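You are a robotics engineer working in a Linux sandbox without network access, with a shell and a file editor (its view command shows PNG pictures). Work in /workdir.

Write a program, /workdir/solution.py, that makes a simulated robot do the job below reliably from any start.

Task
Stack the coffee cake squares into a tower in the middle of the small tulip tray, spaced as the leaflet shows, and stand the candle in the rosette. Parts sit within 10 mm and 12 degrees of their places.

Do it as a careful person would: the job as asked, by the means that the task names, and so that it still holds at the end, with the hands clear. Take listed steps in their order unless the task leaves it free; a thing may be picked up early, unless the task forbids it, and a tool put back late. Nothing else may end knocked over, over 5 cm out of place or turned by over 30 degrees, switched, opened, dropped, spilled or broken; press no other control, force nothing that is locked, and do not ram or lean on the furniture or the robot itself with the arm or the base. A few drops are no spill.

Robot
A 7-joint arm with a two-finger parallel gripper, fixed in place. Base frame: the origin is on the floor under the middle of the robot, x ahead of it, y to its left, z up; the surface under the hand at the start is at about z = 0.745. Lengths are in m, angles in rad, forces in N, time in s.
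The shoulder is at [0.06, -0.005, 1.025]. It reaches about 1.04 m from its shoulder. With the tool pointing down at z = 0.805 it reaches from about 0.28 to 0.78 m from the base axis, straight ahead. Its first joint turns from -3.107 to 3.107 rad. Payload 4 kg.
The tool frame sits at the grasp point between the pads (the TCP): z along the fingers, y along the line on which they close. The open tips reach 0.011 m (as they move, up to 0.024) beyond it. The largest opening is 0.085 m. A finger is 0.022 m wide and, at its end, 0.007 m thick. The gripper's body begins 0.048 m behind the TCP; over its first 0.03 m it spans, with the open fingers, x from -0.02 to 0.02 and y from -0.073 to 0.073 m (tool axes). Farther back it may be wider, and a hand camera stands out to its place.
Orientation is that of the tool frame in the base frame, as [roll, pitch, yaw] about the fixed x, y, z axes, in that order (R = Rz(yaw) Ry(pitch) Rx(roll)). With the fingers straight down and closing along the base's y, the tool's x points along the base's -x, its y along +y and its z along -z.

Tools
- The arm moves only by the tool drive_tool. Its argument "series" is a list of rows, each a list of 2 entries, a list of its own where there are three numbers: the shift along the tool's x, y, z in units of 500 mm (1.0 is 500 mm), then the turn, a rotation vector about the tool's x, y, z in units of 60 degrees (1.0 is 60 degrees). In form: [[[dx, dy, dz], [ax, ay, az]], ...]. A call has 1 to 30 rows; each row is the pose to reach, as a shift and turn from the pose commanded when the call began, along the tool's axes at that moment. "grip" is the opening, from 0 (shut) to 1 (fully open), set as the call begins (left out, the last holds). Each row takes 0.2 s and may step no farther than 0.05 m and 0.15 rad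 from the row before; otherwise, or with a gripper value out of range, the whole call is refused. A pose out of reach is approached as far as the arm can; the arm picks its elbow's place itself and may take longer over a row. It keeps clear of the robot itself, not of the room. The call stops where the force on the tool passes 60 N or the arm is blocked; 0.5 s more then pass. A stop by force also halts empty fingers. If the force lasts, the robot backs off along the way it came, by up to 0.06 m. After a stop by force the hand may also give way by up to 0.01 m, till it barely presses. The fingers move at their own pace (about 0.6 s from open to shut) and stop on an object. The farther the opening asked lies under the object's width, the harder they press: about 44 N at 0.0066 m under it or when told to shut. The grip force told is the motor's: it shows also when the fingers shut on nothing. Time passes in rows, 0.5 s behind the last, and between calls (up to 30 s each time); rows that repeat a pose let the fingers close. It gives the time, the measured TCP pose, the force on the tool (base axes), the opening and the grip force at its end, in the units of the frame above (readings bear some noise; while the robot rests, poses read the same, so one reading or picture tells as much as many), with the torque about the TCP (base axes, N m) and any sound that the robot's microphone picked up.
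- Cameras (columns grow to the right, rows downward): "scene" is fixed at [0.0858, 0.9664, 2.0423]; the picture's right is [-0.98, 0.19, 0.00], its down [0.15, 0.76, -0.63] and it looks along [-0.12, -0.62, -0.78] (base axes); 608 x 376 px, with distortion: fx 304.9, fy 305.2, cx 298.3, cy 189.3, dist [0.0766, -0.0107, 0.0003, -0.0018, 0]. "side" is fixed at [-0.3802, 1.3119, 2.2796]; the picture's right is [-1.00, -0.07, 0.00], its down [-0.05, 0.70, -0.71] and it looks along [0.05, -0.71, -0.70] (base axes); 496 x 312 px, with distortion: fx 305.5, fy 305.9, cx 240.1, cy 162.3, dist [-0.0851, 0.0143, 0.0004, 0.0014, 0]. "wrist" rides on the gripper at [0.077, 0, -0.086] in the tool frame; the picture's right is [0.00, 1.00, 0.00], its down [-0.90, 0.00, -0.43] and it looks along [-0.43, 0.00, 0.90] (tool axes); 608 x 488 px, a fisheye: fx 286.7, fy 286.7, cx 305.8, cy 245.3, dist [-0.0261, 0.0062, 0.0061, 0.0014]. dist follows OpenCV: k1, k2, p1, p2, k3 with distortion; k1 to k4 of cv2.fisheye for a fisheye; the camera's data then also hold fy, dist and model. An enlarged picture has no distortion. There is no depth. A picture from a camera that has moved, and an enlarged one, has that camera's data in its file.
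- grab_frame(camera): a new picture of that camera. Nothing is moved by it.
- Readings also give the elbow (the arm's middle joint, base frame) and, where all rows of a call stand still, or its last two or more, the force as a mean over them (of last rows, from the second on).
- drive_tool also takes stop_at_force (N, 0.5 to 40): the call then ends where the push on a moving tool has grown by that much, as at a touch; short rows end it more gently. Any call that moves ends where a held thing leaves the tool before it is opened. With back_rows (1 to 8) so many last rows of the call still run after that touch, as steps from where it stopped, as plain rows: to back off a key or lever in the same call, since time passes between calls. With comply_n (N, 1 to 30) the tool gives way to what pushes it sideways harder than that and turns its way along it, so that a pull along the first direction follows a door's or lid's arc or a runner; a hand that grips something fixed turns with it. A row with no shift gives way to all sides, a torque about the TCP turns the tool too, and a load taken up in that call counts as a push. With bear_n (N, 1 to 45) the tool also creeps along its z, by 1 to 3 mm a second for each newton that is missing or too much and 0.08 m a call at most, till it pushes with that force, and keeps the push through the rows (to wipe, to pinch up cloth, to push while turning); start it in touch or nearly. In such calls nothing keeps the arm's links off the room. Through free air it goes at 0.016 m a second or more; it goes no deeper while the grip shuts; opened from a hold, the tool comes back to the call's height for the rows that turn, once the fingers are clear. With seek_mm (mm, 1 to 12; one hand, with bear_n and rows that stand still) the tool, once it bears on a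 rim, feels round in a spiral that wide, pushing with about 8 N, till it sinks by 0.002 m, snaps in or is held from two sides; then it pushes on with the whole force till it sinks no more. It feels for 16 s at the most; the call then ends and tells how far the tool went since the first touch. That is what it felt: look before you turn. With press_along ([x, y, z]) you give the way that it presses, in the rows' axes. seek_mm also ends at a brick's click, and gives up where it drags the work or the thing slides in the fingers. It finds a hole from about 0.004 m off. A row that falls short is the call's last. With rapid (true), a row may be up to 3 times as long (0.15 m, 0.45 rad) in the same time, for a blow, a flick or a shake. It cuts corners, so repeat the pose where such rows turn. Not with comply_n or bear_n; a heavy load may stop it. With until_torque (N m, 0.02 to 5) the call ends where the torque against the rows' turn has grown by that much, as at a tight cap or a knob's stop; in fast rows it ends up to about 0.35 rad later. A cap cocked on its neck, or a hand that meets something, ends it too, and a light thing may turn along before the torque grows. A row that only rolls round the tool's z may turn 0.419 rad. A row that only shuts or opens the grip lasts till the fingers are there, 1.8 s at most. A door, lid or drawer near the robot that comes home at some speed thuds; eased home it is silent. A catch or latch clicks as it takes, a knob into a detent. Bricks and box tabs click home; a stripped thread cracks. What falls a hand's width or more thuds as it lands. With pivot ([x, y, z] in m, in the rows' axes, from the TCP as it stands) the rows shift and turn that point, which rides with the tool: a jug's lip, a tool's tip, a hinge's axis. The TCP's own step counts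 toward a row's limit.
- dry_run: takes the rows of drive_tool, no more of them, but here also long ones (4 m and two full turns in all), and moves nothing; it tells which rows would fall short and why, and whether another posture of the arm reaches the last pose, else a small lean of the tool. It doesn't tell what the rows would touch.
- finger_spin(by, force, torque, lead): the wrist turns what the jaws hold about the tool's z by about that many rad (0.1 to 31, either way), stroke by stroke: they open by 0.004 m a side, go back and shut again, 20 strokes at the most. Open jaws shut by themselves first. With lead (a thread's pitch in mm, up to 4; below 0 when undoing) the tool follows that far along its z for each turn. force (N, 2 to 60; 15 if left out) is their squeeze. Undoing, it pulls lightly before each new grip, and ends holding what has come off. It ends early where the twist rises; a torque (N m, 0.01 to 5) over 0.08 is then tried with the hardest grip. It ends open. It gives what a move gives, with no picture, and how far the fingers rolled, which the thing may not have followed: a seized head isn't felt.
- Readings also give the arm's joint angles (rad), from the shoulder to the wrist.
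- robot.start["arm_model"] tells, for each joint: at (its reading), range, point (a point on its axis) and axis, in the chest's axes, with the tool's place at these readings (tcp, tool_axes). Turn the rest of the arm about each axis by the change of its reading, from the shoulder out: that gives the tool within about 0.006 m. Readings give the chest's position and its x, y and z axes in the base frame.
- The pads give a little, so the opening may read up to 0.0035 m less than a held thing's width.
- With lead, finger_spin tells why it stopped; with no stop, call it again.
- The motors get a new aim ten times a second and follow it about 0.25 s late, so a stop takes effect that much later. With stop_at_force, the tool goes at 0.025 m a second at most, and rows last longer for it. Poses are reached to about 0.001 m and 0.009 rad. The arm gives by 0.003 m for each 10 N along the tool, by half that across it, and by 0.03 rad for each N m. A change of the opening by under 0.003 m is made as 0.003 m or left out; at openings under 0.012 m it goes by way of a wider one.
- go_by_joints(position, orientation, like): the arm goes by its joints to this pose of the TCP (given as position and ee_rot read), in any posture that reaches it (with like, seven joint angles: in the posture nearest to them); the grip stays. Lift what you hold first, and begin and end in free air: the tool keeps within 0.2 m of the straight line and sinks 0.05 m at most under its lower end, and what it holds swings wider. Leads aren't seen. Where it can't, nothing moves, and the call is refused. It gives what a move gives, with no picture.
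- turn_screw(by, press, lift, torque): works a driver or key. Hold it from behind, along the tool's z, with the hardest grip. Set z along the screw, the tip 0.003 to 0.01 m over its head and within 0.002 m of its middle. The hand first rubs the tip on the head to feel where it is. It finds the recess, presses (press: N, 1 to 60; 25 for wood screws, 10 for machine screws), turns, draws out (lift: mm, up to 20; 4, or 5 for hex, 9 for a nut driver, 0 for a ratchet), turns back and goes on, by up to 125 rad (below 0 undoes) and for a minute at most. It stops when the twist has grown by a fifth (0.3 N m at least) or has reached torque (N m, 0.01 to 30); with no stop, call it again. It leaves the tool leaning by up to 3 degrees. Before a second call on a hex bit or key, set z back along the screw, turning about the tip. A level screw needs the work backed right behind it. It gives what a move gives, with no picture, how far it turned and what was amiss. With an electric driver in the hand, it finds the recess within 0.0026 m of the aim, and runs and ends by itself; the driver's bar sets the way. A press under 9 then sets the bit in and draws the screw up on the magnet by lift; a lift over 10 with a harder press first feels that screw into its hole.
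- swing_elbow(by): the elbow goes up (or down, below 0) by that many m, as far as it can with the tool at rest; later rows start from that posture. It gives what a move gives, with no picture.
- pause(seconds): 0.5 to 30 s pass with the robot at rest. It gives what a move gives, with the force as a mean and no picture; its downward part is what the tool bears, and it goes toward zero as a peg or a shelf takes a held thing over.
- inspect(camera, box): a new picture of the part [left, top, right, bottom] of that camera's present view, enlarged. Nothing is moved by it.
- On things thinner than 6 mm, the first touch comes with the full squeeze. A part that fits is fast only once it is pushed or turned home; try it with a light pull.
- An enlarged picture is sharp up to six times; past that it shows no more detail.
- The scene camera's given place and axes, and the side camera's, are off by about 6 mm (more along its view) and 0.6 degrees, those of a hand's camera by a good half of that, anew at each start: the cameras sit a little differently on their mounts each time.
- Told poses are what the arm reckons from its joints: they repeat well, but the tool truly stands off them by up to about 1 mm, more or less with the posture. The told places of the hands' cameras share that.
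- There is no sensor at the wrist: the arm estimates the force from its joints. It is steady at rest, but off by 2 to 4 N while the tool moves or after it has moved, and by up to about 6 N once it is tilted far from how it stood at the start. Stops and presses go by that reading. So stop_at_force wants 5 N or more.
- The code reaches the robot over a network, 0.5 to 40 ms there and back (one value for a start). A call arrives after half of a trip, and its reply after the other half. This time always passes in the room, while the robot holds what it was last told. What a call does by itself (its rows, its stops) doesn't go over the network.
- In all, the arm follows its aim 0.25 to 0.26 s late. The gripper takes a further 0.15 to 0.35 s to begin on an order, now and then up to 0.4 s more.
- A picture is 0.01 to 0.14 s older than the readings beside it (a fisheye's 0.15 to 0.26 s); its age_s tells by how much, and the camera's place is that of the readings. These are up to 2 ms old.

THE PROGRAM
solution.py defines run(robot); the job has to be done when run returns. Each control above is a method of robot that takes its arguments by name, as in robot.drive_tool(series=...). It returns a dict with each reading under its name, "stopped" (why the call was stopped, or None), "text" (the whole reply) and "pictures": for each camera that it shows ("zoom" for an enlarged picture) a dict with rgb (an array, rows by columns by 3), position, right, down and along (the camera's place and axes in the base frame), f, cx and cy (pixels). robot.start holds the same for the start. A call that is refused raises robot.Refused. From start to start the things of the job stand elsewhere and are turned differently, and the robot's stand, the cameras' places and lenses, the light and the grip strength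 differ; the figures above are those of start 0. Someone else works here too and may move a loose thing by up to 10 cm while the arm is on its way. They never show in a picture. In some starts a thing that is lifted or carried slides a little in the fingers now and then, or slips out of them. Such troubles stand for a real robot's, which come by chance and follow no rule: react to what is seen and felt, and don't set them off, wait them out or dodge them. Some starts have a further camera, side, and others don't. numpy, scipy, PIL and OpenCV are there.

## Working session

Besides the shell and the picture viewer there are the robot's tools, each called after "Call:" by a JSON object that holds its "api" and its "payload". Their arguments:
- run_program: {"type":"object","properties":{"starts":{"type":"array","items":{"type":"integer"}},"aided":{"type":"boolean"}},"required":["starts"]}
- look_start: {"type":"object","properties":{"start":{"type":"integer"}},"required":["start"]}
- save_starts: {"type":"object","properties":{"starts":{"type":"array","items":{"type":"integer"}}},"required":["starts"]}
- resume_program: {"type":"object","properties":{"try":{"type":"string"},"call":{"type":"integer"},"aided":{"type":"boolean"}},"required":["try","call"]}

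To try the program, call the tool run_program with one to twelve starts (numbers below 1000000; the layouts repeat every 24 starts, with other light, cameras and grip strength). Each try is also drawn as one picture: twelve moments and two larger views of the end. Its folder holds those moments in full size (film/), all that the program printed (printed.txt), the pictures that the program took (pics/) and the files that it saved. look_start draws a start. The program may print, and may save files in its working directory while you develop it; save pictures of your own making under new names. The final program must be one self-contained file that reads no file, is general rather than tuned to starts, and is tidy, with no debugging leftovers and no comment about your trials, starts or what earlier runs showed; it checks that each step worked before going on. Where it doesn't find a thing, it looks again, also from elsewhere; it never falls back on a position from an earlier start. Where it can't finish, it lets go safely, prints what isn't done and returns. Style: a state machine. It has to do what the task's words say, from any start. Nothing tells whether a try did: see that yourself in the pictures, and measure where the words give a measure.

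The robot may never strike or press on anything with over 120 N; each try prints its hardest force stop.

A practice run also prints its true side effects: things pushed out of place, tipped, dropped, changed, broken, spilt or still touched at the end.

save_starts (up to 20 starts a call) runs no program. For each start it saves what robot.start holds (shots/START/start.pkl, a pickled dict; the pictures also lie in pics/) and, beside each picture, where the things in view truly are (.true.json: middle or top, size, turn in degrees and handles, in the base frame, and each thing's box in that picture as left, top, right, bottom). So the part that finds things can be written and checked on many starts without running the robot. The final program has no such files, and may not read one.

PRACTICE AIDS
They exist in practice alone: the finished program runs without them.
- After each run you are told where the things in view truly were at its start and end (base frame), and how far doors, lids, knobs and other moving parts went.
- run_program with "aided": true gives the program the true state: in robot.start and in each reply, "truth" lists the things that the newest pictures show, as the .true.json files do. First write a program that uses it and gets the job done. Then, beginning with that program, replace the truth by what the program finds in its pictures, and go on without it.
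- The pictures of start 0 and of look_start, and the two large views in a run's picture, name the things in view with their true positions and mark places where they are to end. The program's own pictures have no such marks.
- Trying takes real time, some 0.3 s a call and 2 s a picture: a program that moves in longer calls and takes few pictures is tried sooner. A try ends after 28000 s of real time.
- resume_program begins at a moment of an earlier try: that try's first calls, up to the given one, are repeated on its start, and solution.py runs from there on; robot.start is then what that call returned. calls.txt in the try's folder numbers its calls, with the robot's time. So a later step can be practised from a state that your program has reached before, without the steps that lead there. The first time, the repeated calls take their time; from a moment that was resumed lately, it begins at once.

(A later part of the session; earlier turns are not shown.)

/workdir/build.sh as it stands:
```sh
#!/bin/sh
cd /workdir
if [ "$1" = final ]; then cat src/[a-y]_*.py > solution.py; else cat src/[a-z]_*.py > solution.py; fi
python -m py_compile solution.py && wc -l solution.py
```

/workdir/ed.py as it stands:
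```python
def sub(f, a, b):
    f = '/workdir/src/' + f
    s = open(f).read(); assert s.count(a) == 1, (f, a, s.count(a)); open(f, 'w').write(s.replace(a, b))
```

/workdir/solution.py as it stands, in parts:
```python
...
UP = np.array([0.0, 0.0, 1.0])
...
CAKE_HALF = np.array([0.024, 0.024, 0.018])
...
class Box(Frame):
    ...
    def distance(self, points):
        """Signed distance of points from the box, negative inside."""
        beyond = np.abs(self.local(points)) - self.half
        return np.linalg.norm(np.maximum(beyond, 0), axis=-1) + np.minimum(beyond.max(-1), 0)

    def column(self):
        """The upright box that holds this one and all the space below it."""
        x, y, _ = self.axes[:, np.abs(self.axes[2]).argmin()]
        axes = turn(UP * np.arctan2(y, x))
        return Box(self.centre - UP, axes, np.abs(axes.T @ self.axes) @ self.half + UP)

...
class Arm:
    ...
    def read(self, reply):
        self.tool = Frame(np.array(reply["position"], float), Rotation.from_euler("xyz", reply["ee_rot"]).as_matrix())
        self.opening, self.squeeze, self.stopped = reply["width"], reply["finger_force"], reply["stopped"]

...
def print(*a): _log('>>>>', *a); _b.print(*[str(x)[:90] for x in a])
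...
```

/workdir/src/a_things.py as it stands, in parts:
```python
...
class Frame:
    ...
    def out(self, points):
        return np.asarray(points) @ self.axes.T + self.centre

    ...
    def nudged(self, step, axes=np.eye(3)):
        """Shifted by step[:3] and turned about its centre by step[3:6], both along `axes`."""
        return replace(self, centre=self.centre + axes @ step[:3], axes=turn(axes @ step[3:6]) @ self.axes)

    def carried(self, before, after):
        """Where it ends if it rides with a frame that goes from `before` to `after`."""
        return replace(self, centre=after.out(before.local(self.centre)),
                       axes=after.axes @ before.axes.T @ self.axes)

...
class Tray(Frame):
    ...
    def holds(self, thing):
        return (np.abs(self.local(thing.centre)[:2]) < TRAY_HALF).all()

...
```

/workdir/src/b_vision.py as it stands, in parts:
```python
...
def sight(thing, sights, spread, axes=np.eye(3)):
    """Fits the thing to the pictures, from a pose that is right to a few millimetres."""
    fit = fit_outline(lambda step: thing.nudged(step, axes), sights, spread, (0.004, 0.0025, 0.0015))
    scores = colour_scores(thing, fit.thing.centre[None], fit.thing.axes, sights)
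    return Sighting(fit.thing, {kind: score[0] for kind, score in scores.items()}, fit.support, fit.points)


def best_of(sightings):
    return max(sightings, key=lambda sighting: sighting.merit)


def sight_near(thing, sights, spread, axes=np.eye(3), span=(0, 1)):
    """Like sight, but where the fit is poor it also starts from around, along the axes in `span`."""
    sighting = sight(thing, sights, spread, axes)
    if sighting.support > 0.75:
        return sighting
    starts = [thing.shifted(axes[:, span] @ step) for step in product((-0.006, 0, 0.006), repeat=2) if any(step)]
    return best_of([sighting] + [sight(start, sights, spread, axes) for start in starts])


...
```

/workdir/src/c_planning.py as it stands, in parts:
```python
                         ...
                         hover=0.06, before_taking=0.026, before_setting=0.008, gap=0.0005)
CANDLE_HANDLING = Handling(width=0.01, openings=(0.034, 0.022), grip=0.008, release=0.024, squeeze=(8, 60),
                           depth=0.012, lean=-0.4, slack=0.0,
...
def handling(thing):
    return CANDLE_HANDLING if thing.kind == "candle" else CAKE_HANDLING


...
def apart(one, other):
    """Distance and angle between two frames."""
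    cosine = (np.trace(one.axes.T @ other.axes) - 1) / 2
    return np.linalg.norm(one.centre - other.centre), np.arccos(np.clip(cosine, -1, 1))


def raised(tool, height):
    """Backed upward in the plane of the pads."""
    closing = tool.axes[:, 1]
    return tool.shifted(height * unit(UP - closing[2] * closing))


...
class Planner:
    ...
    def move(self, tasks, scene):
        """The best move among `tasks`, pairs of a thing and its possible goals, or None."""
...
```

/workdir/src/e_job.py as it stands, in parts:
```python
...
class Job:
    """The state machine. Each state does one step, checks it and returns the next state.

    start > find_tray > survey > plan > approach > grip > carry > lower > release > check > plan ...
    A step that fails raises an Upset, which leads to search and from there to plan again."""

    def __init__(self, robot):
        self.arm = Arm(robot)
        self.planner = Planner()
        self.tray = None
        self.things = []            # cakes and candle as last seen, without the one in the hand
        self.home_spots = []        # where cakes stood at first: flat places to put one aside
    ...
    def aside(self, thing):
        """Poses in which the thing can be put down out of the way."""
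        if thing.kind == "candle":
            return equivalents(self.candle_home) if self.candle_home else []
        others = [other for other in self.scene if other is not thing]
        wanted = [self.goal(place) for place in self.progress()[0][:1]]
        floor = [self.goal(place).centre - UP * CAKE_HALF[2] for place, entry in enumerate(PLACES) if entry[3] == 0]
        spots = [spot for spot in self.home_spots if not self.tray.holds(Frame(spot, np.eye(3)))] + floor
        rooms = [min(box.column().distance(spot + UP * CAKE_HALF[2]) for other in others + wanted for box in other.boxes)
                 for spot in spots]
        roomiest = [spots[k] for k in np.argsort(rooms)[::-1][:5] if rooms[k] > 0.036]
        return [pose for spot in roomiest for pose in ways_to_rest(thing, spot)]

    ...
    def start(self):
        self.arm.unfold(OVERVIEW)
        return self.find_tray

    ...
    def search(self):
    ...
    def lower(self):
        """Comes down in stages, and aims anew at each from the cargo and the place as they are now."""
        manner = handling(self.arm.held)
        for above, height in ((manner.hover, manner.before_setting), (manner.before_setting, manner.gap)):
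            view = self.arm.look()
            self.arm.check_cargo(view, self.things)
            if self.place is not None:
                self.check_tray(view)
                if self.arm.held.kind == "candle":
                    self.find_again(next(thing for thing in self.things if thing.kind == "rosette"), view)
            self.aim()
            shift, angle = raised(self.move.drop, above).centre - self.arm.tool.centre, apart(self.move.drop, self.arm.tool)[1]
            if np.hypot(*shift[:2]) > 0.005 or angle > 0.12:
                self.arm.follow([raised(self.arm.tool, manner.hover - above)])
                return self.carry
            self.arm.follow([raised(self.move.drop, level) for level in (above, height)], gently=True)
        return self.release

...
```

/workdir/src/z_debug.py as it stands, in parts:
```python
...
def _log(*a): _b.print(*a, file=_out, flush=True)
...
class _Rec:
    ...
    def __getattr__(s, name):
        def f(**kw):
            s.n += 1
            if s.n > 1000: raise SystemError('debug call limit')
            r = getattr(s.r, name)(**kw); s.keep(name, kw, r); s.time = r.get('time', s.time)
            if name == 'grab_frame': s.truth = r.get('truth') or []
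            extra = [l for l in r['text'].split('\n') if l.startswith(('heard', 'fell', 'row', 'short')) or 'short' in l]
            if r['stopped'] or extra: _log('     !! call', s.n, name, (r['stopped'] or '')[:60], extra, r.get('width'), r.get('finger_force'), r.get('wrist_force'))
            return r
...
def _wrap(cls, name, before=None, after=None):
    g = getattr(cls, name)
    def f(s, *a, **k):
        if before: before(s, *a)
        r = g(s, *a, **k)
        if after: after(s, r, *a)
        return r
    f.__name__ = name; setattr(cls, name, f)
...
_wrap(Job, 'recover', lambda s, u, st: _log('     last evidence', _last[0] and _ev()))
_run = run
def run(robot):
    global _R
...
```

```bash
cd /workdir && python - <<'E'
from ed import sub
sub('b_vision.py','''    return best_of([sighting] + [sight(start, sights, spread, axes) for start in starts])
''','''    best = best_of([sighting] + [sight(start, sights, spread, axes) for start in starts])
    return sighting if sighting.sure and sighting.merit > best.merit - 0.12 else best
''')
sub('c_planning.py','squeeze=(8, 60)','squeeze=(1.5, 60)')
sub('e_job.py','start > find_tray > survey > plan','start > find_tray > search > plan')
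sub('e_job.py','''        rooms = [min(box.column().distance(spot + UP * CAKE_HALF[2]) for other in others + wanted for box in other.boxes)
                 for spot in spots]
''','''        columns = [box.column() for other in others + wanted for box in other.boxes]
        rooms = [min(column.distance(spot + UP * CAKE_HALF[2]) for column in columns) for spot in spots]
''')
sub('e_job.py','''            shift, angle = raised(self.move.drop, above).centre - self.arm.tool.centre, apart(self.move.drop, self.arm.tool)[1]
            if np.hypot(*shift[:2]) > 0.005 or angle > 0.12:
''','''            shift = raised(self.move.drop, above).centre - self.arm.tool.centre
            if np.hypot(*shift[:2]) > 0.005 or apart(self.move.drop, self.arm.tool)[1] > 0.12:
''')
E
./build.sh final; awk 'length>120{print FILENAME": "FNR}' solution.py; python -m pyflakes solution.py; python -m pycodestyle --max-line-length=120 solution.py | head; python - <<'E'
import ast,re
s=open('/workdir/solution.py').read(); t=ast.parse(s)
names=set()
for n in ast.walk(t):
    if isinstance(n,(ast.FunctionDef,ast.ClassDef)): names.add(n.name)
    if isinstance(n,ast.Name) and isinstance(n.ctx,ast.Store): names.add(n.id)
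    if isinstance(n,ast.Attribute) and isinstance(n.ctx,ast.Store): names.add(n.attr)
    if isinstance(n,ast.alias): names.add(n.asname or n.name)
print([n for n in names if len(re.findall(r'\b'+n+r'\b',s))<2])
E
grep -n -B3 -A2 "^# -----" solution.py | head -60
```

```text
1541 solution.py
[]
40-NEEDED = Counter(kind for kind, *_ in PLACES)
41-
42-
43:# ---------------------------------------------------------------- shapes
44-
45-def unit(vector):
--
305-    return [Box(tool.out(span.mean(1)), tool.axes, (span[:, 1] - span[:, 0]) / 2) for span in spans]
306-
307-
308:# ---------------------------------------------------------------- pictures
309-
310-SPONGE, TRAY_WHITE, CANDLE_BLUE = range(len(KINDS), len(KINDS) + 3)
--
466-    return Fit(make(step), step, support, points)
467-
468-
469:# ---------------------------------------------------------------- finding the tray
470-
471-def grid_over(area, spacing, height):
--
516-    return np.median(colours / colours.mean(1, keepdims=True), axis=0).astype(np.float32)
517-
518-
519:# ---------------------------------------------------------------- finding cakes and the candle
520-
521-# How far a pose may be off, along and about three axes.
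--
736-    return [best.thing] if best.sure else []
737-
738-
739:# ---------------------------------------------------------------- planning
740-
741-DOWN = np.diag([1.0, -1.0, -1.0])
--
1022-        return min(ways, key=lambda way: way[0])
1023-
1024-
1025:# ---------------------------------------------------------------- the arm
1026-
1027-FULL_OPENING, FINGER_STEP = 0.085, 0.0032
--
1154-            raise Upset(f"the {name_of(cargo)} slipped out of the fingers", self.tool.centre)
1155-
1156-
1157:# ---------------------------------------------------------------- the job
1158-
1159-OVERVIEW = Frame(np.array([0.55, 0.0, 1.08]), tool_axes(0, 0, 0.3))
python3.13: No module named pyflakes
python3.13: No module named pycodestyle
```

```bash
cd /workdir && python - <<'E'
from ed import sub
sub('z_debug.py','''            r = getattr(s.r, name)(**kw); s.keep''','''            r = _fault(s, kw) if name == 'drive_tool' and _armed else getattr(s.r, name)(**kw); s.keep''')
sub('z_debug.py','''_run = run
''','''import re as _re
_start = int((_re.findall(r'start(\\d+)', _os.getcwd()) or [0])[-1]); _rng = np.random.default_rng(_start)
_armed, _count = [], Counter()
_plan = {}
if 2000 <= _start < 2100: _plan = {int(k): _rng.uniform(0.3, 1) for k in _rng.choice(14, 3, replace=False) + 1}
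if 2100 <= _start < 2200: _plan = {15: _rng.uniform(0.3, 1)}
def _arm_fault(s):
    if s.arm.held and s.place is not None and s.place + 1 in _plan: _armed.append((_plan.pop(s.place + 1), s.arm.opening, handling(s.arm.held)))
    if 2200 <= _start < 2300 and s.place in (3, 10) and not _count[s.place]:
        _count[s.place] = 1; new = s.tray.nudged(np.r_[_rng.uniform(-.05, .05, 2), 0, 0, 0, _rng.uniform(-.3, .3)]); _log('FAULT tray belief', (new.centre - s.tray.centre) * 1e3)
        s.things = [t.carried(s.tray, new) if s.tray.holds(t) else t for t in s.things]; s.tray = new
_wrap(Job, 'carry', _arm_fault)
def _fault(s, kw):
    share, opening, manner = _armed.pop(); rows = kw['series']; k = max(1, int(share * len(rows)))
    s.r.drive_tool(series=rows[:k]); still = [[[0, 0, 0], [0, 0, 0]]]
    s.r.drive_tool(series=still, grip=(manner.release + .008) / .085); s.r.pause(seconds=1.0)
    r = dict(s.r.drive_tool(series=still, grip=manner.grip / .085)); r['stopped'] = 'the held thing left the tool'; _log('FAULT drop at', r['position'])
    return r
_run = run
''')
sub('z_debug.py','s.n > 1000','s.n > 1400')
E
./build.sh; grep -h "left the tool" runs/023_start12/out.txt | head -3; grep -B3 -A3 "slipped" runs/023_start12/out.txt | cut -c1-200; cat runs/032_start20/printed.txt | head; python - <<'E'
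import numpy as np
for s in list(range(2000,2006))+list(range(2100,2104)):
    r=np.random.default_rng(s)
    print(s,{int(k): round(r.uniform(0.3, 1),2) for k in r.choice(14, 3, replace=False) + 1} if s<2100 else r.uniform(.3,1))
E
```

```text
1630 solution.py
     !! call 49 drive_tool stopped in row 1: the held thing left the tool; the commande [] 0.0456 1.5 [-0.5, -0.4, 0.4]
     !! call 75 drive_tool stopped in row 1: the held thing left the tool; the commande [] 0.0456 1.3 [-0.2, -0.9, 0.6]
     !! call 216 drive_tool stopped in row 3: the held thing left the tool; the commande [] 0.0452 1.7 [1.3, 0.1, 2.4]
Done: the tower stands and the candle is in the rosette.
2000 {14: 0.65, 3: 0.75, 8: 0.49}
2001 {6: 0.97, 4: 0.6, 1: 0.54}
2002 {11: 0.41, 12: 0.78, 3: 0.41}
2003 {10: 1.0, 4: 0.99, 14: 0.4}
2004 {7: 0.76, 13: 0.68, 9: 0.34}
2005 {4: 0.93, 8: 0.31, 10: 0.71}
2100 0.5093259754117393
2101 0.3757194253824027
2102 0.4017940755962327
2103 0.9645485662006847
```

Call:
{"api": "run_program", "payload": {"starts": [2000,2003,2100,2200], "aided": true}}

```text
start 2000: the program ran to its end; ended at 809 s after 576 calls; force stops 0; side effects: none; picture: runs/033_start2000/film.png
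truly, at the start (base frame, m): small tulip tray middle [0.599, -0.11, 0.761], turned -90.0 degrees; chocolate-topped cake square middle [0.648, -0.337, 0.773], turned -90.0 degrees; white-iced cake square middle [0.486, -0.414, 0.773], turned -96.0 degrees; white-iced cake square middle [0.655, 0.114, 0.773], turned -91.0 degrees; white-iced cake square middle [0.488, -0.332, 0.773], turned -85.0 degrees; chocolate-topped cake square middle [0.566, -0.417, 0.773], turned -86.0 degrees; chocolate-topped cake square middle [0.728, -0.34, 0.773], turned -87.0 degrees; white-iced cake square middle [0.495, 0.114, 0.773], turned -91.0 degrees; chocolate-topped cake square middle [0.575, 0.196, 0.773], turned -90.0 degrees; chocolate-topped cake square middle [0.646, -0.419, 0.773], turned -89.0 degrees; coffee-iced cake square middle [0.575, 0.114, 0.773], turned -96.0 degrees; coffee-iced cake square middle [0.495, 0.196, 0.773], turned -89.0 degrees; coffee-iced cake square middle [0.735, 0.196, 0.773], turned -93.0 degrees; coffee-iced cake square middle [0.568, -0.335, 0.773], turned -86.0 degrees; rosette cake square middle [0.655, 0.196, 0.78], turned -96.0 degrees; birthday candle middle [0.726, -0.422, 0.798], turned -92.0 degrees
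truly, at the end (base frame, m): small tulip tray middle [0.599, -0.11, 0.761], turned -90.0 degrees; chocolate-topped cake square middle [0.535, -0.175, 0.767], turned 0.0 degrees; white-iced cake square middle [0.534, -0.11, 0.767], turned -91.0 degrees; white-iced cake square middle [0.598, -0.177, 0.767], turned -90.0 degrees; white-iced cake square middle [0.666, -0.11, 0.767], turned 180.0 degrees; chocolate-topped cake square middle [0.661, -0.175, 0.767], turned -91.0 degrees; chocolate-topped cake square middle [0.535, -0.046, 0.767], turned 90.0 degrees; white-iced cake square middle [0.598, -0.046, 0.767], turned -91.0 degrees; chocolate-topped cake square middle [0.597, -0.11, 0.767], turned -90.0 degrees; chocolate-topped cake square middle [0.663, -0.048, 0.767], turned -90.0 degrees; coffee-iced cake square middle [0.629, -0.142, 0.803], turned -90.0 degrees; coffee-iced cake square middle [0.566, -0.142, 0.803], turned -90.0 degrees; coffee-iced cake square middle [0.566, -0.077, 0.803], turned -89.0 degrees; coffee-iced cake square middle [0.63, -0.078, 0.803], turned -180.0 degrees; rosette cake square middle [0.599, -0.114, 0.846], turned 90.0 degrees; birthday candle middle [0.599, -0.11, 0.896], turned 58.0 degrees
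carry: the chocolate square slipped out of the fingers
carry: the white square slipped out of the fingers
carry: the rosette square slipped out of the fingers
lower: the arm was stopped (stopped in row 2: the force on the tool changed by as much as 
Done: the tower stands and the candle is in the rosette.

start 2003: the program ran to its end; ended at 699 s after 511 calls; force stops 0; side effects: none; picture: runs/033_start2003/film.png
truly, at the start (base frame, m): small tulip tray middle [0.591, -0.057, 0.761], turned -88.0 degrees; chocolate-topped cake square middle [0.655, -0.284, 0.773], turned -88.0 degrees; white-iced cake square middle [0.538, -0.453, 0.763], turned -112.0 degrees; white-iced cake square middle [0.655, 0.164, 0.773], turned -91.0 degrees; white-iced cake square middle [0.495, -0.284, 0.773], turned -83.0 degrees; chocolate-topped cake square middle [0.575, -0.366, 0.773], turned -84.0 degrees; chocolate-topped cake square middle [0.735, -0.284, 0.773], turned -85.0 degrees; white-iced cake square middle [0.495, 0.164, 0.773], turned -91.0 degrees; chocolate-topped cake square middle [0.575, 0.246, 0.773], turned -90.0 degrees; chocolate-topped cake square middle [0.655, -0.366, 0.773], turned -88.0 degrees; coffee-iced cake square middle [0.575, 0.164, 0.773], turned -96.0 degrees; coffee-iced cake square middle [0.495, 0.246, 0.773], turned -89.0 degrees; coffee-iced cake square middle [0.735, 0.246, 0.773], turned -93.0 degrees; coffee-iced cake square middle [0.575, -0.284, 0.773], turned -85.0 degrees; rosette cake square middle [0.655, 0.246, 0.78], turned -96.0 degrees; birthday candle middle [0.735, -0.366, 0.798], turned -90.0 degrees
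truly, at the end (base frame, m): small tulip tray middle [0.591, -0.057, 0.761], turned -88.0 degrees; chocolate-topped cake square middle [0.656, -0.119, 0.767], turned -88.0 degrees; white-iced cake square middle [0.586, 0.008, 0.767], turned -88.0 degrees; white-iced cake square middle [0.592, -0.124, 0.767], turned -88.0 degrees; white-iced cake square middle [0.526, -0.06, 0.767], turned -88.0 degrees; chocolate-topped cake square middle [0.529, -0.124, 0.767], turned -88.0 degrees; chocolate-topped cake square middle [0.522, 0.004, 0.767], turned -178.0 degrees; white-iced cake square middle [0.657, -0.054, 0.767], turned -178.0 degrees; chocolate-topped cake square middle [0.59, -0.057, 0.767], turned -88.0 degrees; chocolate-topped cake square middle [0.65, 0.009, 0.767], turned -88.0 degrees; coffee-iced cake square middle [0.623, -0.088, 0.803], turned -88.0 degrees; coffee-iced cake square middle [0.558, -0.092, 0.803], turned -88.0 degrees; coffee-iced cake square middle [0.556, -0.025, 0.803], turned -88.0 degrees; coffee-iced cake square middle [0.621, -0.023, 0.803], turned -178.0 degrees; rosette cake square middle [0.59, -0.057, 0.846], turned -88.0 degrees; birthday candle middle [0.59, -0.061, 0.896], turned 125.0 degrees
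carry: the chocolate square slipped out of the fingers
carry: the coffee square slipped out of the fingers
carry: the rosette square slipped out of the fingers
Done: the tower stands and the candle is in the rosette.

start 2100: the program ran to its end; ended at 698 s after 521 calls; force stops 0; side effects: none; picture: runs/033_start2100/film.png
truly, at the start (base frame, m): small tulip tray middle [0.595, -0.063, 0.761], turned -89.0 degrees; chocolate-topped cake square middle [0.646, -0.286, 0.773], turned -88.0 degrees; white-iced cake square middle [0.489, -0.4, 0.773], turned 162.0 degrees; white-iced cake square middle [0.655, 0.164, 0.773], turned -91.0 degrees; white-iced cake square middle [0.486, -0.287, 0.773], turned -83.0 degrees; chocolate-topped cake square middle [0.566, -0.368, 0.773], turned -84.0 degrees; chocolate-topped cake square middle [0.726, -0.285, 0.773], turned -85.0 degrees; white-iced cake square middle [0.495, 0.164, 0.773], turned -91.0 degrees; chocolate-topped cake square middle [0.571, 0.256, 0.773], turned -73.0 degrees; chocolate-topped cake square middle [0.646, -0.368, 0.773], turned -87.0 degrees; coffee-iced cake square middle [0.593, 0.153, 0.773], turned -90.0 degrees; coffee-iced cake square middle [0.495, 0.246, 0.773], turned -89.0 degrees; coffee-iced cake square middle [0.735, 0.246, 0.773], turned -93.0 degrees; coffee-iced cake square middle [0.566, -0.286, 0.773], turned -84.0 degrees; rosette cake square middle [0.655, 0.246, 0.78], turned -96.0 degrees; birthday candle middle [0.726, -0.367, 0.798], turned -90.0 degrees
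truly, at the end (base frame, m): small tulip tray middle [0.595, -0.063, 0.761], turned -89.0 degrees; chocolate-topped cake square middle [0.66, -0.126, 0.767], turned -89.0 degrees; white-iced cake square middle [0.658, -0.061, 0.767], turned -178.0 degrees; white-iced cake square middle [0.595, -0.129, 0.767], turned -89.0 degrees; white-iced cake square middle [0.53, -0.063, 0.767], turned -179.0 degrees; chocolate-topped cake square middle [0.532, -0.128, 0.767], turned -89.0 degrees; chocolate-topped cake square middle [0.529, 0.0, 0.767], turned 91.0 degrees; white-iced cake square middle [0.594, 0.003, 0.767], turned -89.0 degrees; chocolate-topped cake square middle [0.595, -0.063, 0.767], turned -89.0 degrees; chocolate-topped cake square middle [0.658, 0.003, 0.767], turned 1.0 degrees; coffee-iced cake square middle [0.627, -0.03, 0.803], turned 91.0 degrees; coffee-iced cake square middle [0.626, -0.095, 0.803], turned -89.0 degrees; coffee-iced cake square middle [0.561, -0.032, 0.803], turned -178.0 degrees; coffee-iced cake square middle [0.563, -0.095, 0.803], turned -89.0 degrees; rosette cake square middle [0.594, -0.063, 0.846], turned -89.0 degrees; birthday candle middle [0.595, -0.063, 0.897], turned 16.0 degrees
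approach: the arm was stopped (stopped in row 2: the force on the tool changed by as much 
carry: the candle slipped out of the fingers
Done: the tower stands and the candle is in the rosette.

start 2200: the program ran to its end; ended at 683 s after 510 calls; force stops 0; side effects: none; picture: runs/033_start2200/film.png
truly, at the start (base frame, m): small tulip tray middle [0.58, -0.06, 0.761], turned -90.0 degrees; chocolate-topped cake square middle [0.655, -0.284, 0.773], turned -88.0 degrees; white-iced cake square middle [0.513, -0.444, 0.763], turned -21.0 degrees; white-iced cake square middle [0.655, 0.164, 0.773], turned -91.0 degrees; white-iced cake square middle [0.495, -0.284, 0.773], turned -83.0 degrees; chocolate-topped cake square middle [0.575, -0.366, 0.773], turned -84.0 degrees; chocolate-topped cake square middle [0.735, -0.284, 0.773], turned -85.0 degrees; white-iced cake square middle [0.495, 0.164, 0.773], turned -91.0 degrees; chocolate-topped cake square middle [0.575, 0.246, 0.773], turned -90.0 degrees; chocolate-topped cake square middle [0.655, -0.366, 0.773], turned -88.0 degrees; coffee-iced cake square middle [0.566, 0.16, 0.773], turned 51.0 degrees; coffee-iced cake square middle [0.495, 0.246, 0.773], turned -89.0 degrees; coffee-iced cake square middle [0.735, 0.246, 0.773], turned -93.0 degrees; coffee-iced cake square middle [0.575, -0.284, 0.773], turned -85.0 degrees; rosette cake square middle [0.641, 0.265, 0.78], turned 101.0 degrees; birthday candle middle [0.735, -0.366, 0.798], turned -90.0 degrees
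truly, at the end (base frame, m): small tulip tray middle [0.58, -0.06, 0.761], turned -90.0 degrees; chocolate-topped cake square middle [0.642, -0.124, 0.767], turned -90.0 degrees; white-iced cake square middle [0.645, -0.058, 0.767], turned -90.0 degrees; white-iced cake square middle [0.578, -0.126, 0.767], turned -90.0 degrees; white-iced cake square middle [0.515, -0.06, 0.767], turned -89.0 degrees; chocolate-topped cake square middle [0.515, -0.124, 0.767], turned -90.0 degrees; chocolate-topped cake square middle [0.515, 0.004, 0.767], turned 180.0 degrees; white-iced cake square middle [0.579, 0.005, 0.767], turned -90.0 degrees; chocolate-topped cake square middle [0.579, -0.061, 0.767], turned -90.0 degrees; chocolate-topped cake square middle [0.643, 0.004, 0.767], turned -90.0 degrees; coffee-iced cake square middle [0.547, -0.092, 0.803], turned 0.0 degrees; coffee-iced cake square middle [0.611, -0.092, 0.803], turned -90.0 degrees; coffee-iced cake square middle [0.545, -0.027, 0.803], turned -180.0 degrees; coffee-iced cake square middle [0.612, -0.027, 0.803], turned -180.0 degrees; rosette cake square middle [0.579, -0.06, 0.846], turned 90.0 degrees; birthday candle middle [0.582, -0.06, 0.896], turned -178.0 degrees
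lower: the tray has moved
lower: the tray has moved
Done: the tower stands and the candle is in the rosette.
```

```bash
cd /workdir && cat > ev2.py <<'E'
import sys,re
for run in sys.argv[1:]:
    run=run.rstrip('/').split('/')[-1]
    L=open(f'runs/{run}/out.txt').read().split('\n'); print('==',run,L[-2])
    for i,l in enumerate(L):
        if l.startswith('>>>>') and 'Done' not in l or 'FAULT' in l or re.match(r'MOVE \d+ None',l) or (l.startswith('MOVE') and not re.search(r' t[012] ',l)): print(i,l[:190])
E
python ev2.py runs/033*; grep -B9 -A4 ">>>> lower: the arm" runs/033_start2000/out.txt | cut -c1-170;  grep -B6 -A16 ">>>> approach: the arm" runs/033_start2100/out.txt | cut -c1-170; grep -A40 "FAULT" runs/033_start2100/out.txt | grep -v "^      \(choc\|whit\|coff\)" | cut -c1-170
```

```text
== 033_start2000 calls 567 time 808.7 real 809
66 FAULT drop at [0.5511, -0.2008, 0.8508]
70 >>>> carry: the chocolate square slipped out of the fingers
179 FAULT drop at [0.5762, -0.2619, 0.8508]
183 >>>> carry: the white square slipped out of the fingers
213 MOVE 8 8 ('white [ 577 -250  781] y41 t29 err [-0.4  0.5 -0.5] y-1 (true tilt 30)', 'grasp', [-0.85, -0.35, 0.0], 0.062, 'drop', [-0.01, -0.0, -0.36], np.float64(1.03))
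339 FAULT drop at [0.6167, -0.0076, 0.9128]
343 >>>> carry: the rosette square slipped out of the fingers
361 MOVE 13 13 ('roset [631  -6 773] y-2 t90 err [ 0.4 -2.2 -0.5] y-12 (true tilt 90)', 'grasp', [1.53, -0.0, -0.42], 0.062, 'drop', [-1.58, 0.0, 1.15], np.float64(1.04))
413 >>>> lower: the arm was stopped (stopped in row 2: the force on the tool changed by as much as was asked; the commanded pose now lies on the row's line, as far along as the tool got)
== 033_start2003 calls 502 time 698.7 real 679
84 FAULT drop at [0.6481, 0.0093, 0.8465]
88 >>>> carry: the chocolate square slipped out of the fingers
212 FAULT drop at [0.6235, -0.0879, 0.8834]
216 >>>> carry: the coffee square slipped out of the fingers
309 FAULT drop at [0.6413, 0.1785, 0.8828]
313 >>>> carry: the rosette square slipped out of the fingers
== 033_start2100 calls 518 time 698.2 real 681
83 >>>> approach: the arm was stopped (stopped in row 2: the force on the tool changed by as much as was asked; the commanded pose now lies on the row's line, as far along as the tool got)
348 FAULT drop at [0.6662, -0.2261, 0.9531]
352 >>>> carry: the candle slipped out of the fingers
368 MOVE 14 14 ('candl [ 665 -228  790] y0 t27 err [-0.1 -1.3 -0.5] y-42 (true tilt 28)', 'grasp', [-1.53, 0.0, -0.1], 0.034, 'drop', [1.09, 0.0, -0.58], np.float64(0.66))
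== 033_start2200 calls 510 time 682.9 real 704
83 FAULT tray belief [ 19.5 -29.    0. ]
88 >>>> lower: the tray has moved
258 FAULT tray belief [30.8 -9.9  0. ]
263 >>>> lower: the tray has moved
[531 741s] lower
     held candl [ 598 -112  978] y0 t1 err [-0.1  0.   0.3] y4 (true tilt 1) in hand [ 1.5 -0.2 13.6] c0.75 s0.93 n32 0.01 21.7
     tray c0.00 s1.00 n102 [-0.1 -2.2  0.1]
     seen roset [ 599 -114  839] y0 t0 err [ 0.3 -1.6  0. ] y0 (true tilt 0) c0.91 s1.00 n64
     held candl [ 599 -114  930] y0 t0 err [-0.3 -1.   0.4] y4 (true tilt 1) in hand [ 1.4  0.1 12.9] c0.76 s0.90 n32 0.01 21.6
     tray c0.00 s1.00 n98 [-0.2 -2.3 -1.8]
     seen roset [ 599 -114  840] y0 t1 err [ 0.3 -1.9  0.5] y0 (true tilt 0) c0.89 s0.96 n64
     !! call 535 drive_tool stopped in row 2: the force on the tool changed by as much a [] 0.01 21.4 [2.3, 1.0, -0.3]
     last evidence c0.89 s0.96 n64
>>>> lower: the arm was stopped (stopped in row 2: the force on the tool changed by as much as was asked; the commanded pose now lies on the row's line, as far along as t
[535 746s] search [ 601.6 -118.   934.6]
     held candl [ 575 -136  958] y11 t25 err [-1.1 -0.4  2.2] y9 (true tilt 25) in hand [ 1.6  0.2 12.2] c0.61 s0.96 n32 0.01 21.3
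     held candl [ 618 -146  945] y6 t24 err [-0.   0.1  2.2] y8 (true tilt 25) in hand [ 1.3  0.3 12. ] c0.59 s0.97 n32 0.01 21.7
     held candl [ 629 -100  958] y8 t24 err [0.6 0.4 2.2] y9 (true tilt 25) in hand [ 2.   0.5 12.2] c0.70 s0.96 n32 0.01 21.8
MOVE 3 3 ('choco [ 646 -370  771] y3 t0 err [-0.4 -1.6 -2.2] y-0 (true tilt 0)', 'grasp', [0.05, 0.0, 0.1], 0.062, 'drop', [0.02, 0.0, 0.1], np.float64(0.07))
[116 158s] approach
     seen choco [ 646 -369  771] y3 t0 err [-0.3 -1.  -2.1] y-0 (true tilt 0) c0.91 s0.93 n48
     seen choco [ 646 -369  772] y3 t0 err [ 0.  -1.  -0.8] y-0 (true tilt 0) c0.91 s0.98 n48
     !! call 123 drive_tool stopped in row 2: the force on the tool changed by as much a [] 0.0619 0.4 [0.1, -1.2, 1.2]
     last evidence c0.91 s0.98 n48
>>>> approach: the arm was stopped (stopped in row 2: the force on the tool changed by as much as was asked; the commanded pose now lies on the row's line, as far along a
[123 167s] search [ 645.4 -371.6  803.1]
      candl [ 727 -369  810] y7 t1 err [ 1.  -2.6 -0.1] y7 (true tilt 0)
      choco [ 646 -369  771] y2 t0 err [-0.1 -1.3 -2.1] y-1 (true tilt 0)
      white [ 487 -401  771] y-18 t0 err [-1.6 -1.2 -2.4] y0 (true tilt 0)
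      white [ 485 -287  771] y7 t0 err [-1.5  0.2 -1.9] y-0 (true tilt 0)
      choco [ 727 -286  770] y5 t0 err [ 0.7 -1.3 -2.7] y-0 (true tilt 0)
      coffe [ 656 -305  772] y4 t0 err [ 0.2 -1.4 -1.3] y-1 (true tilt 0)
   missing {}
MOVE 3 3 ('choco [ 646 -369  771] y2 t0 err [-0.1 -1.3 -2.1] y-1 (true tilt 0)', 'grasp', [-1.54, 0.0, 0.2], 0.062, 'drop', [0.02, 0.0, 0.2], np.float64(0.35))
[133 186s] approach
     seen choco [ 645 -369  771] y3 t0 err [-0.6 -0.9 -1.8] y-0 (true tilt 0) c0.83 s0.99 n48
     seen choco [ 645 -369  772] y3 t1 err [-0.8 -1.1 -1.2] y-0 (true tilt 0) c0.83 s0.92 n48
     seen choco [ 645 -369  772] y3 t1 err [-0.6 -0.9 -0.5] y-0 (true tilt 0) c0.86 s0.92 n48
[141 195s] grip
     !! call 143 drive_tool stopped in row 1: the held thing left the tool; the commande [] 0.0454 1.6 [-1.0, 0.9, 0.2]
     fingers True 0.0446 0.9
FAULT drop at [0.6662, -0.2261, 0.9531]
     !! call 468 drive_tool the held thing left the tool [] 0.0079 0.0 [-0.4, -1.2, -0.9]
     fingers True 0.0079 0.0
     last evidence c0.00 s0.61 n16
>>>> carry: the candle slipped out of the fingers
[472 622s] search [ 666.1 -226.1  953.1]
   tray tray [595 -64 745] y1 t0 err [-0.1 -1.4  0.4] y-0 (true tilt 0)
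      roset [594 -63 838] y1 t0 err [-0.4 -0.1 -1.1] y0 (true tilt 0)
      candl [ 665 -228  790] y0 t27 err [-0.1 -1.3 -0.5] y-42 (true tilt 28)
   missing {}
MOVE 14 14 ('candl [ 665 -228  790] y0 t27 err [-0.1 -1.3 -0.5] y-42 (true tilt 28)', 'grasp', [-1.53, 0.0, -0.1], 0.034, 'drop', [1.09, 0.0, -0.58], np.float64(0.66))
[482 639s] approach
     seen candl [ 664 -227  790] y0 t27 err [-0.3 -0.6 -0.4] y-42 (true tilt 28) c0.91 s0.94 n54
     seen candl [ 665 -228  790] y1 t27 err [-0.2 -1.5 -0.3] y-41 (true tilt 28) c0.91 s0.96 n54
     seen candl [ 665 -228  792] y1 t28 err [-0.2 -1.9  1. ] y-41 (true tilt 28) c0.91 s0.99 n54
[490 650s] grip
     fingers True 0.0101 18.6
[497 658s] carry
[499 665s] lower
     held candl [593 -63 978] y-30 t1 err [ 0.6 -0.4  1.1] y45 (true tilt 1) in hand [-0.4 -0.2  9.7] c0.76 s0.94 n34 0.0101 18.2
     tray c0.00 s1.00 n91 [ 0.5  3.5 -2.6]
     seen roset [595 -63 839] y1 t0 err [ 0.8 -0.  -0.4] y0 (true tilt 0) c0.94 s0.94 n64
     held candl [595 -63 930] y-30 t1 err [-0.1  0.2  1. ] y-45 (true tilt 0) in hand [-0.4 -0.   9.4] c0.69 s0.79 n33 0.0101 18.6
     tray c0.00 s0.98 n75 [ 0.3  3.2 -1.7]
     seen roset [595 -63 839] y-0 t1 err [ 0.9  0.4 -0.3] y-1 (true tilt 0) c0.91 s0.89 n64
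[503 670s] release
     fingers True 0.0241 0.1
[508 675s] check
     tray c0.00 s0.97 n90 [ 0.3  3.8 -3.7]
     seen candl [596 -63 910] y-30 t1 err [ 0.7 -0.2  0.6] y44 (true tilt 1) c0.91 s0.92 n48 misfit 0.09
[509 675s] search [594.9 -64.4 744.9]
```

```bash
cd /workdir; ls; cat build.sh; wc -l src/*.py; ls runs | tail -20
```

```text
__pycache__
aided.py
alib.py
aug.py
build.sh
built.py
cand.py
carry.py
cast.npy
cls.py
col.py
col2.py
dbg1.py
dbg2.py
ds.py
ed.py
ev.py
ev2.py
exp.py
gl.py
grips.py
hand.py
hand2.py
lib.py
mod.py
mounts.pkl
odd.py
pics
plot.py
plot2.py
px.py
rep.py
replay.py
rim.py
rimfit.npy
rp.py
runs
samples.npy
sheet.py
shots
solution.py
src
src_bak1
start0
stats.npy
stats.py
t1.py
t10.py
t11.py
t12.py
t2.py
t3.py
t4.py
t5.py
t6.py
t7.py
t8.py
t9.py
tools_dump.py
v
#!/bin/sh
cd /workdir
if [ "$1" = final ]; then cat src/[a-y]_*.py > solution.py; else cat src/[a-z]_*.py > solution.py; fi
python -m py_compile solution.py && wc -l solution.py
  306 src/a_things.py
  430 src/b_vision.py
  286 src/c_planning.py
  132 src/d_arm.py
  387 src/e_job.py
   89 src/z_debug.py
 1630 total
026_start11
026_start13
026_start14
026_start7
026_start8
026_start9
027_start13
027_start16
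027_start17
027_start18
027_start19
027_start20
032_start1011
032_start1026
032_start1041
032_start20
033_start2000
033_start2003
033_start2100
033_start2200
```

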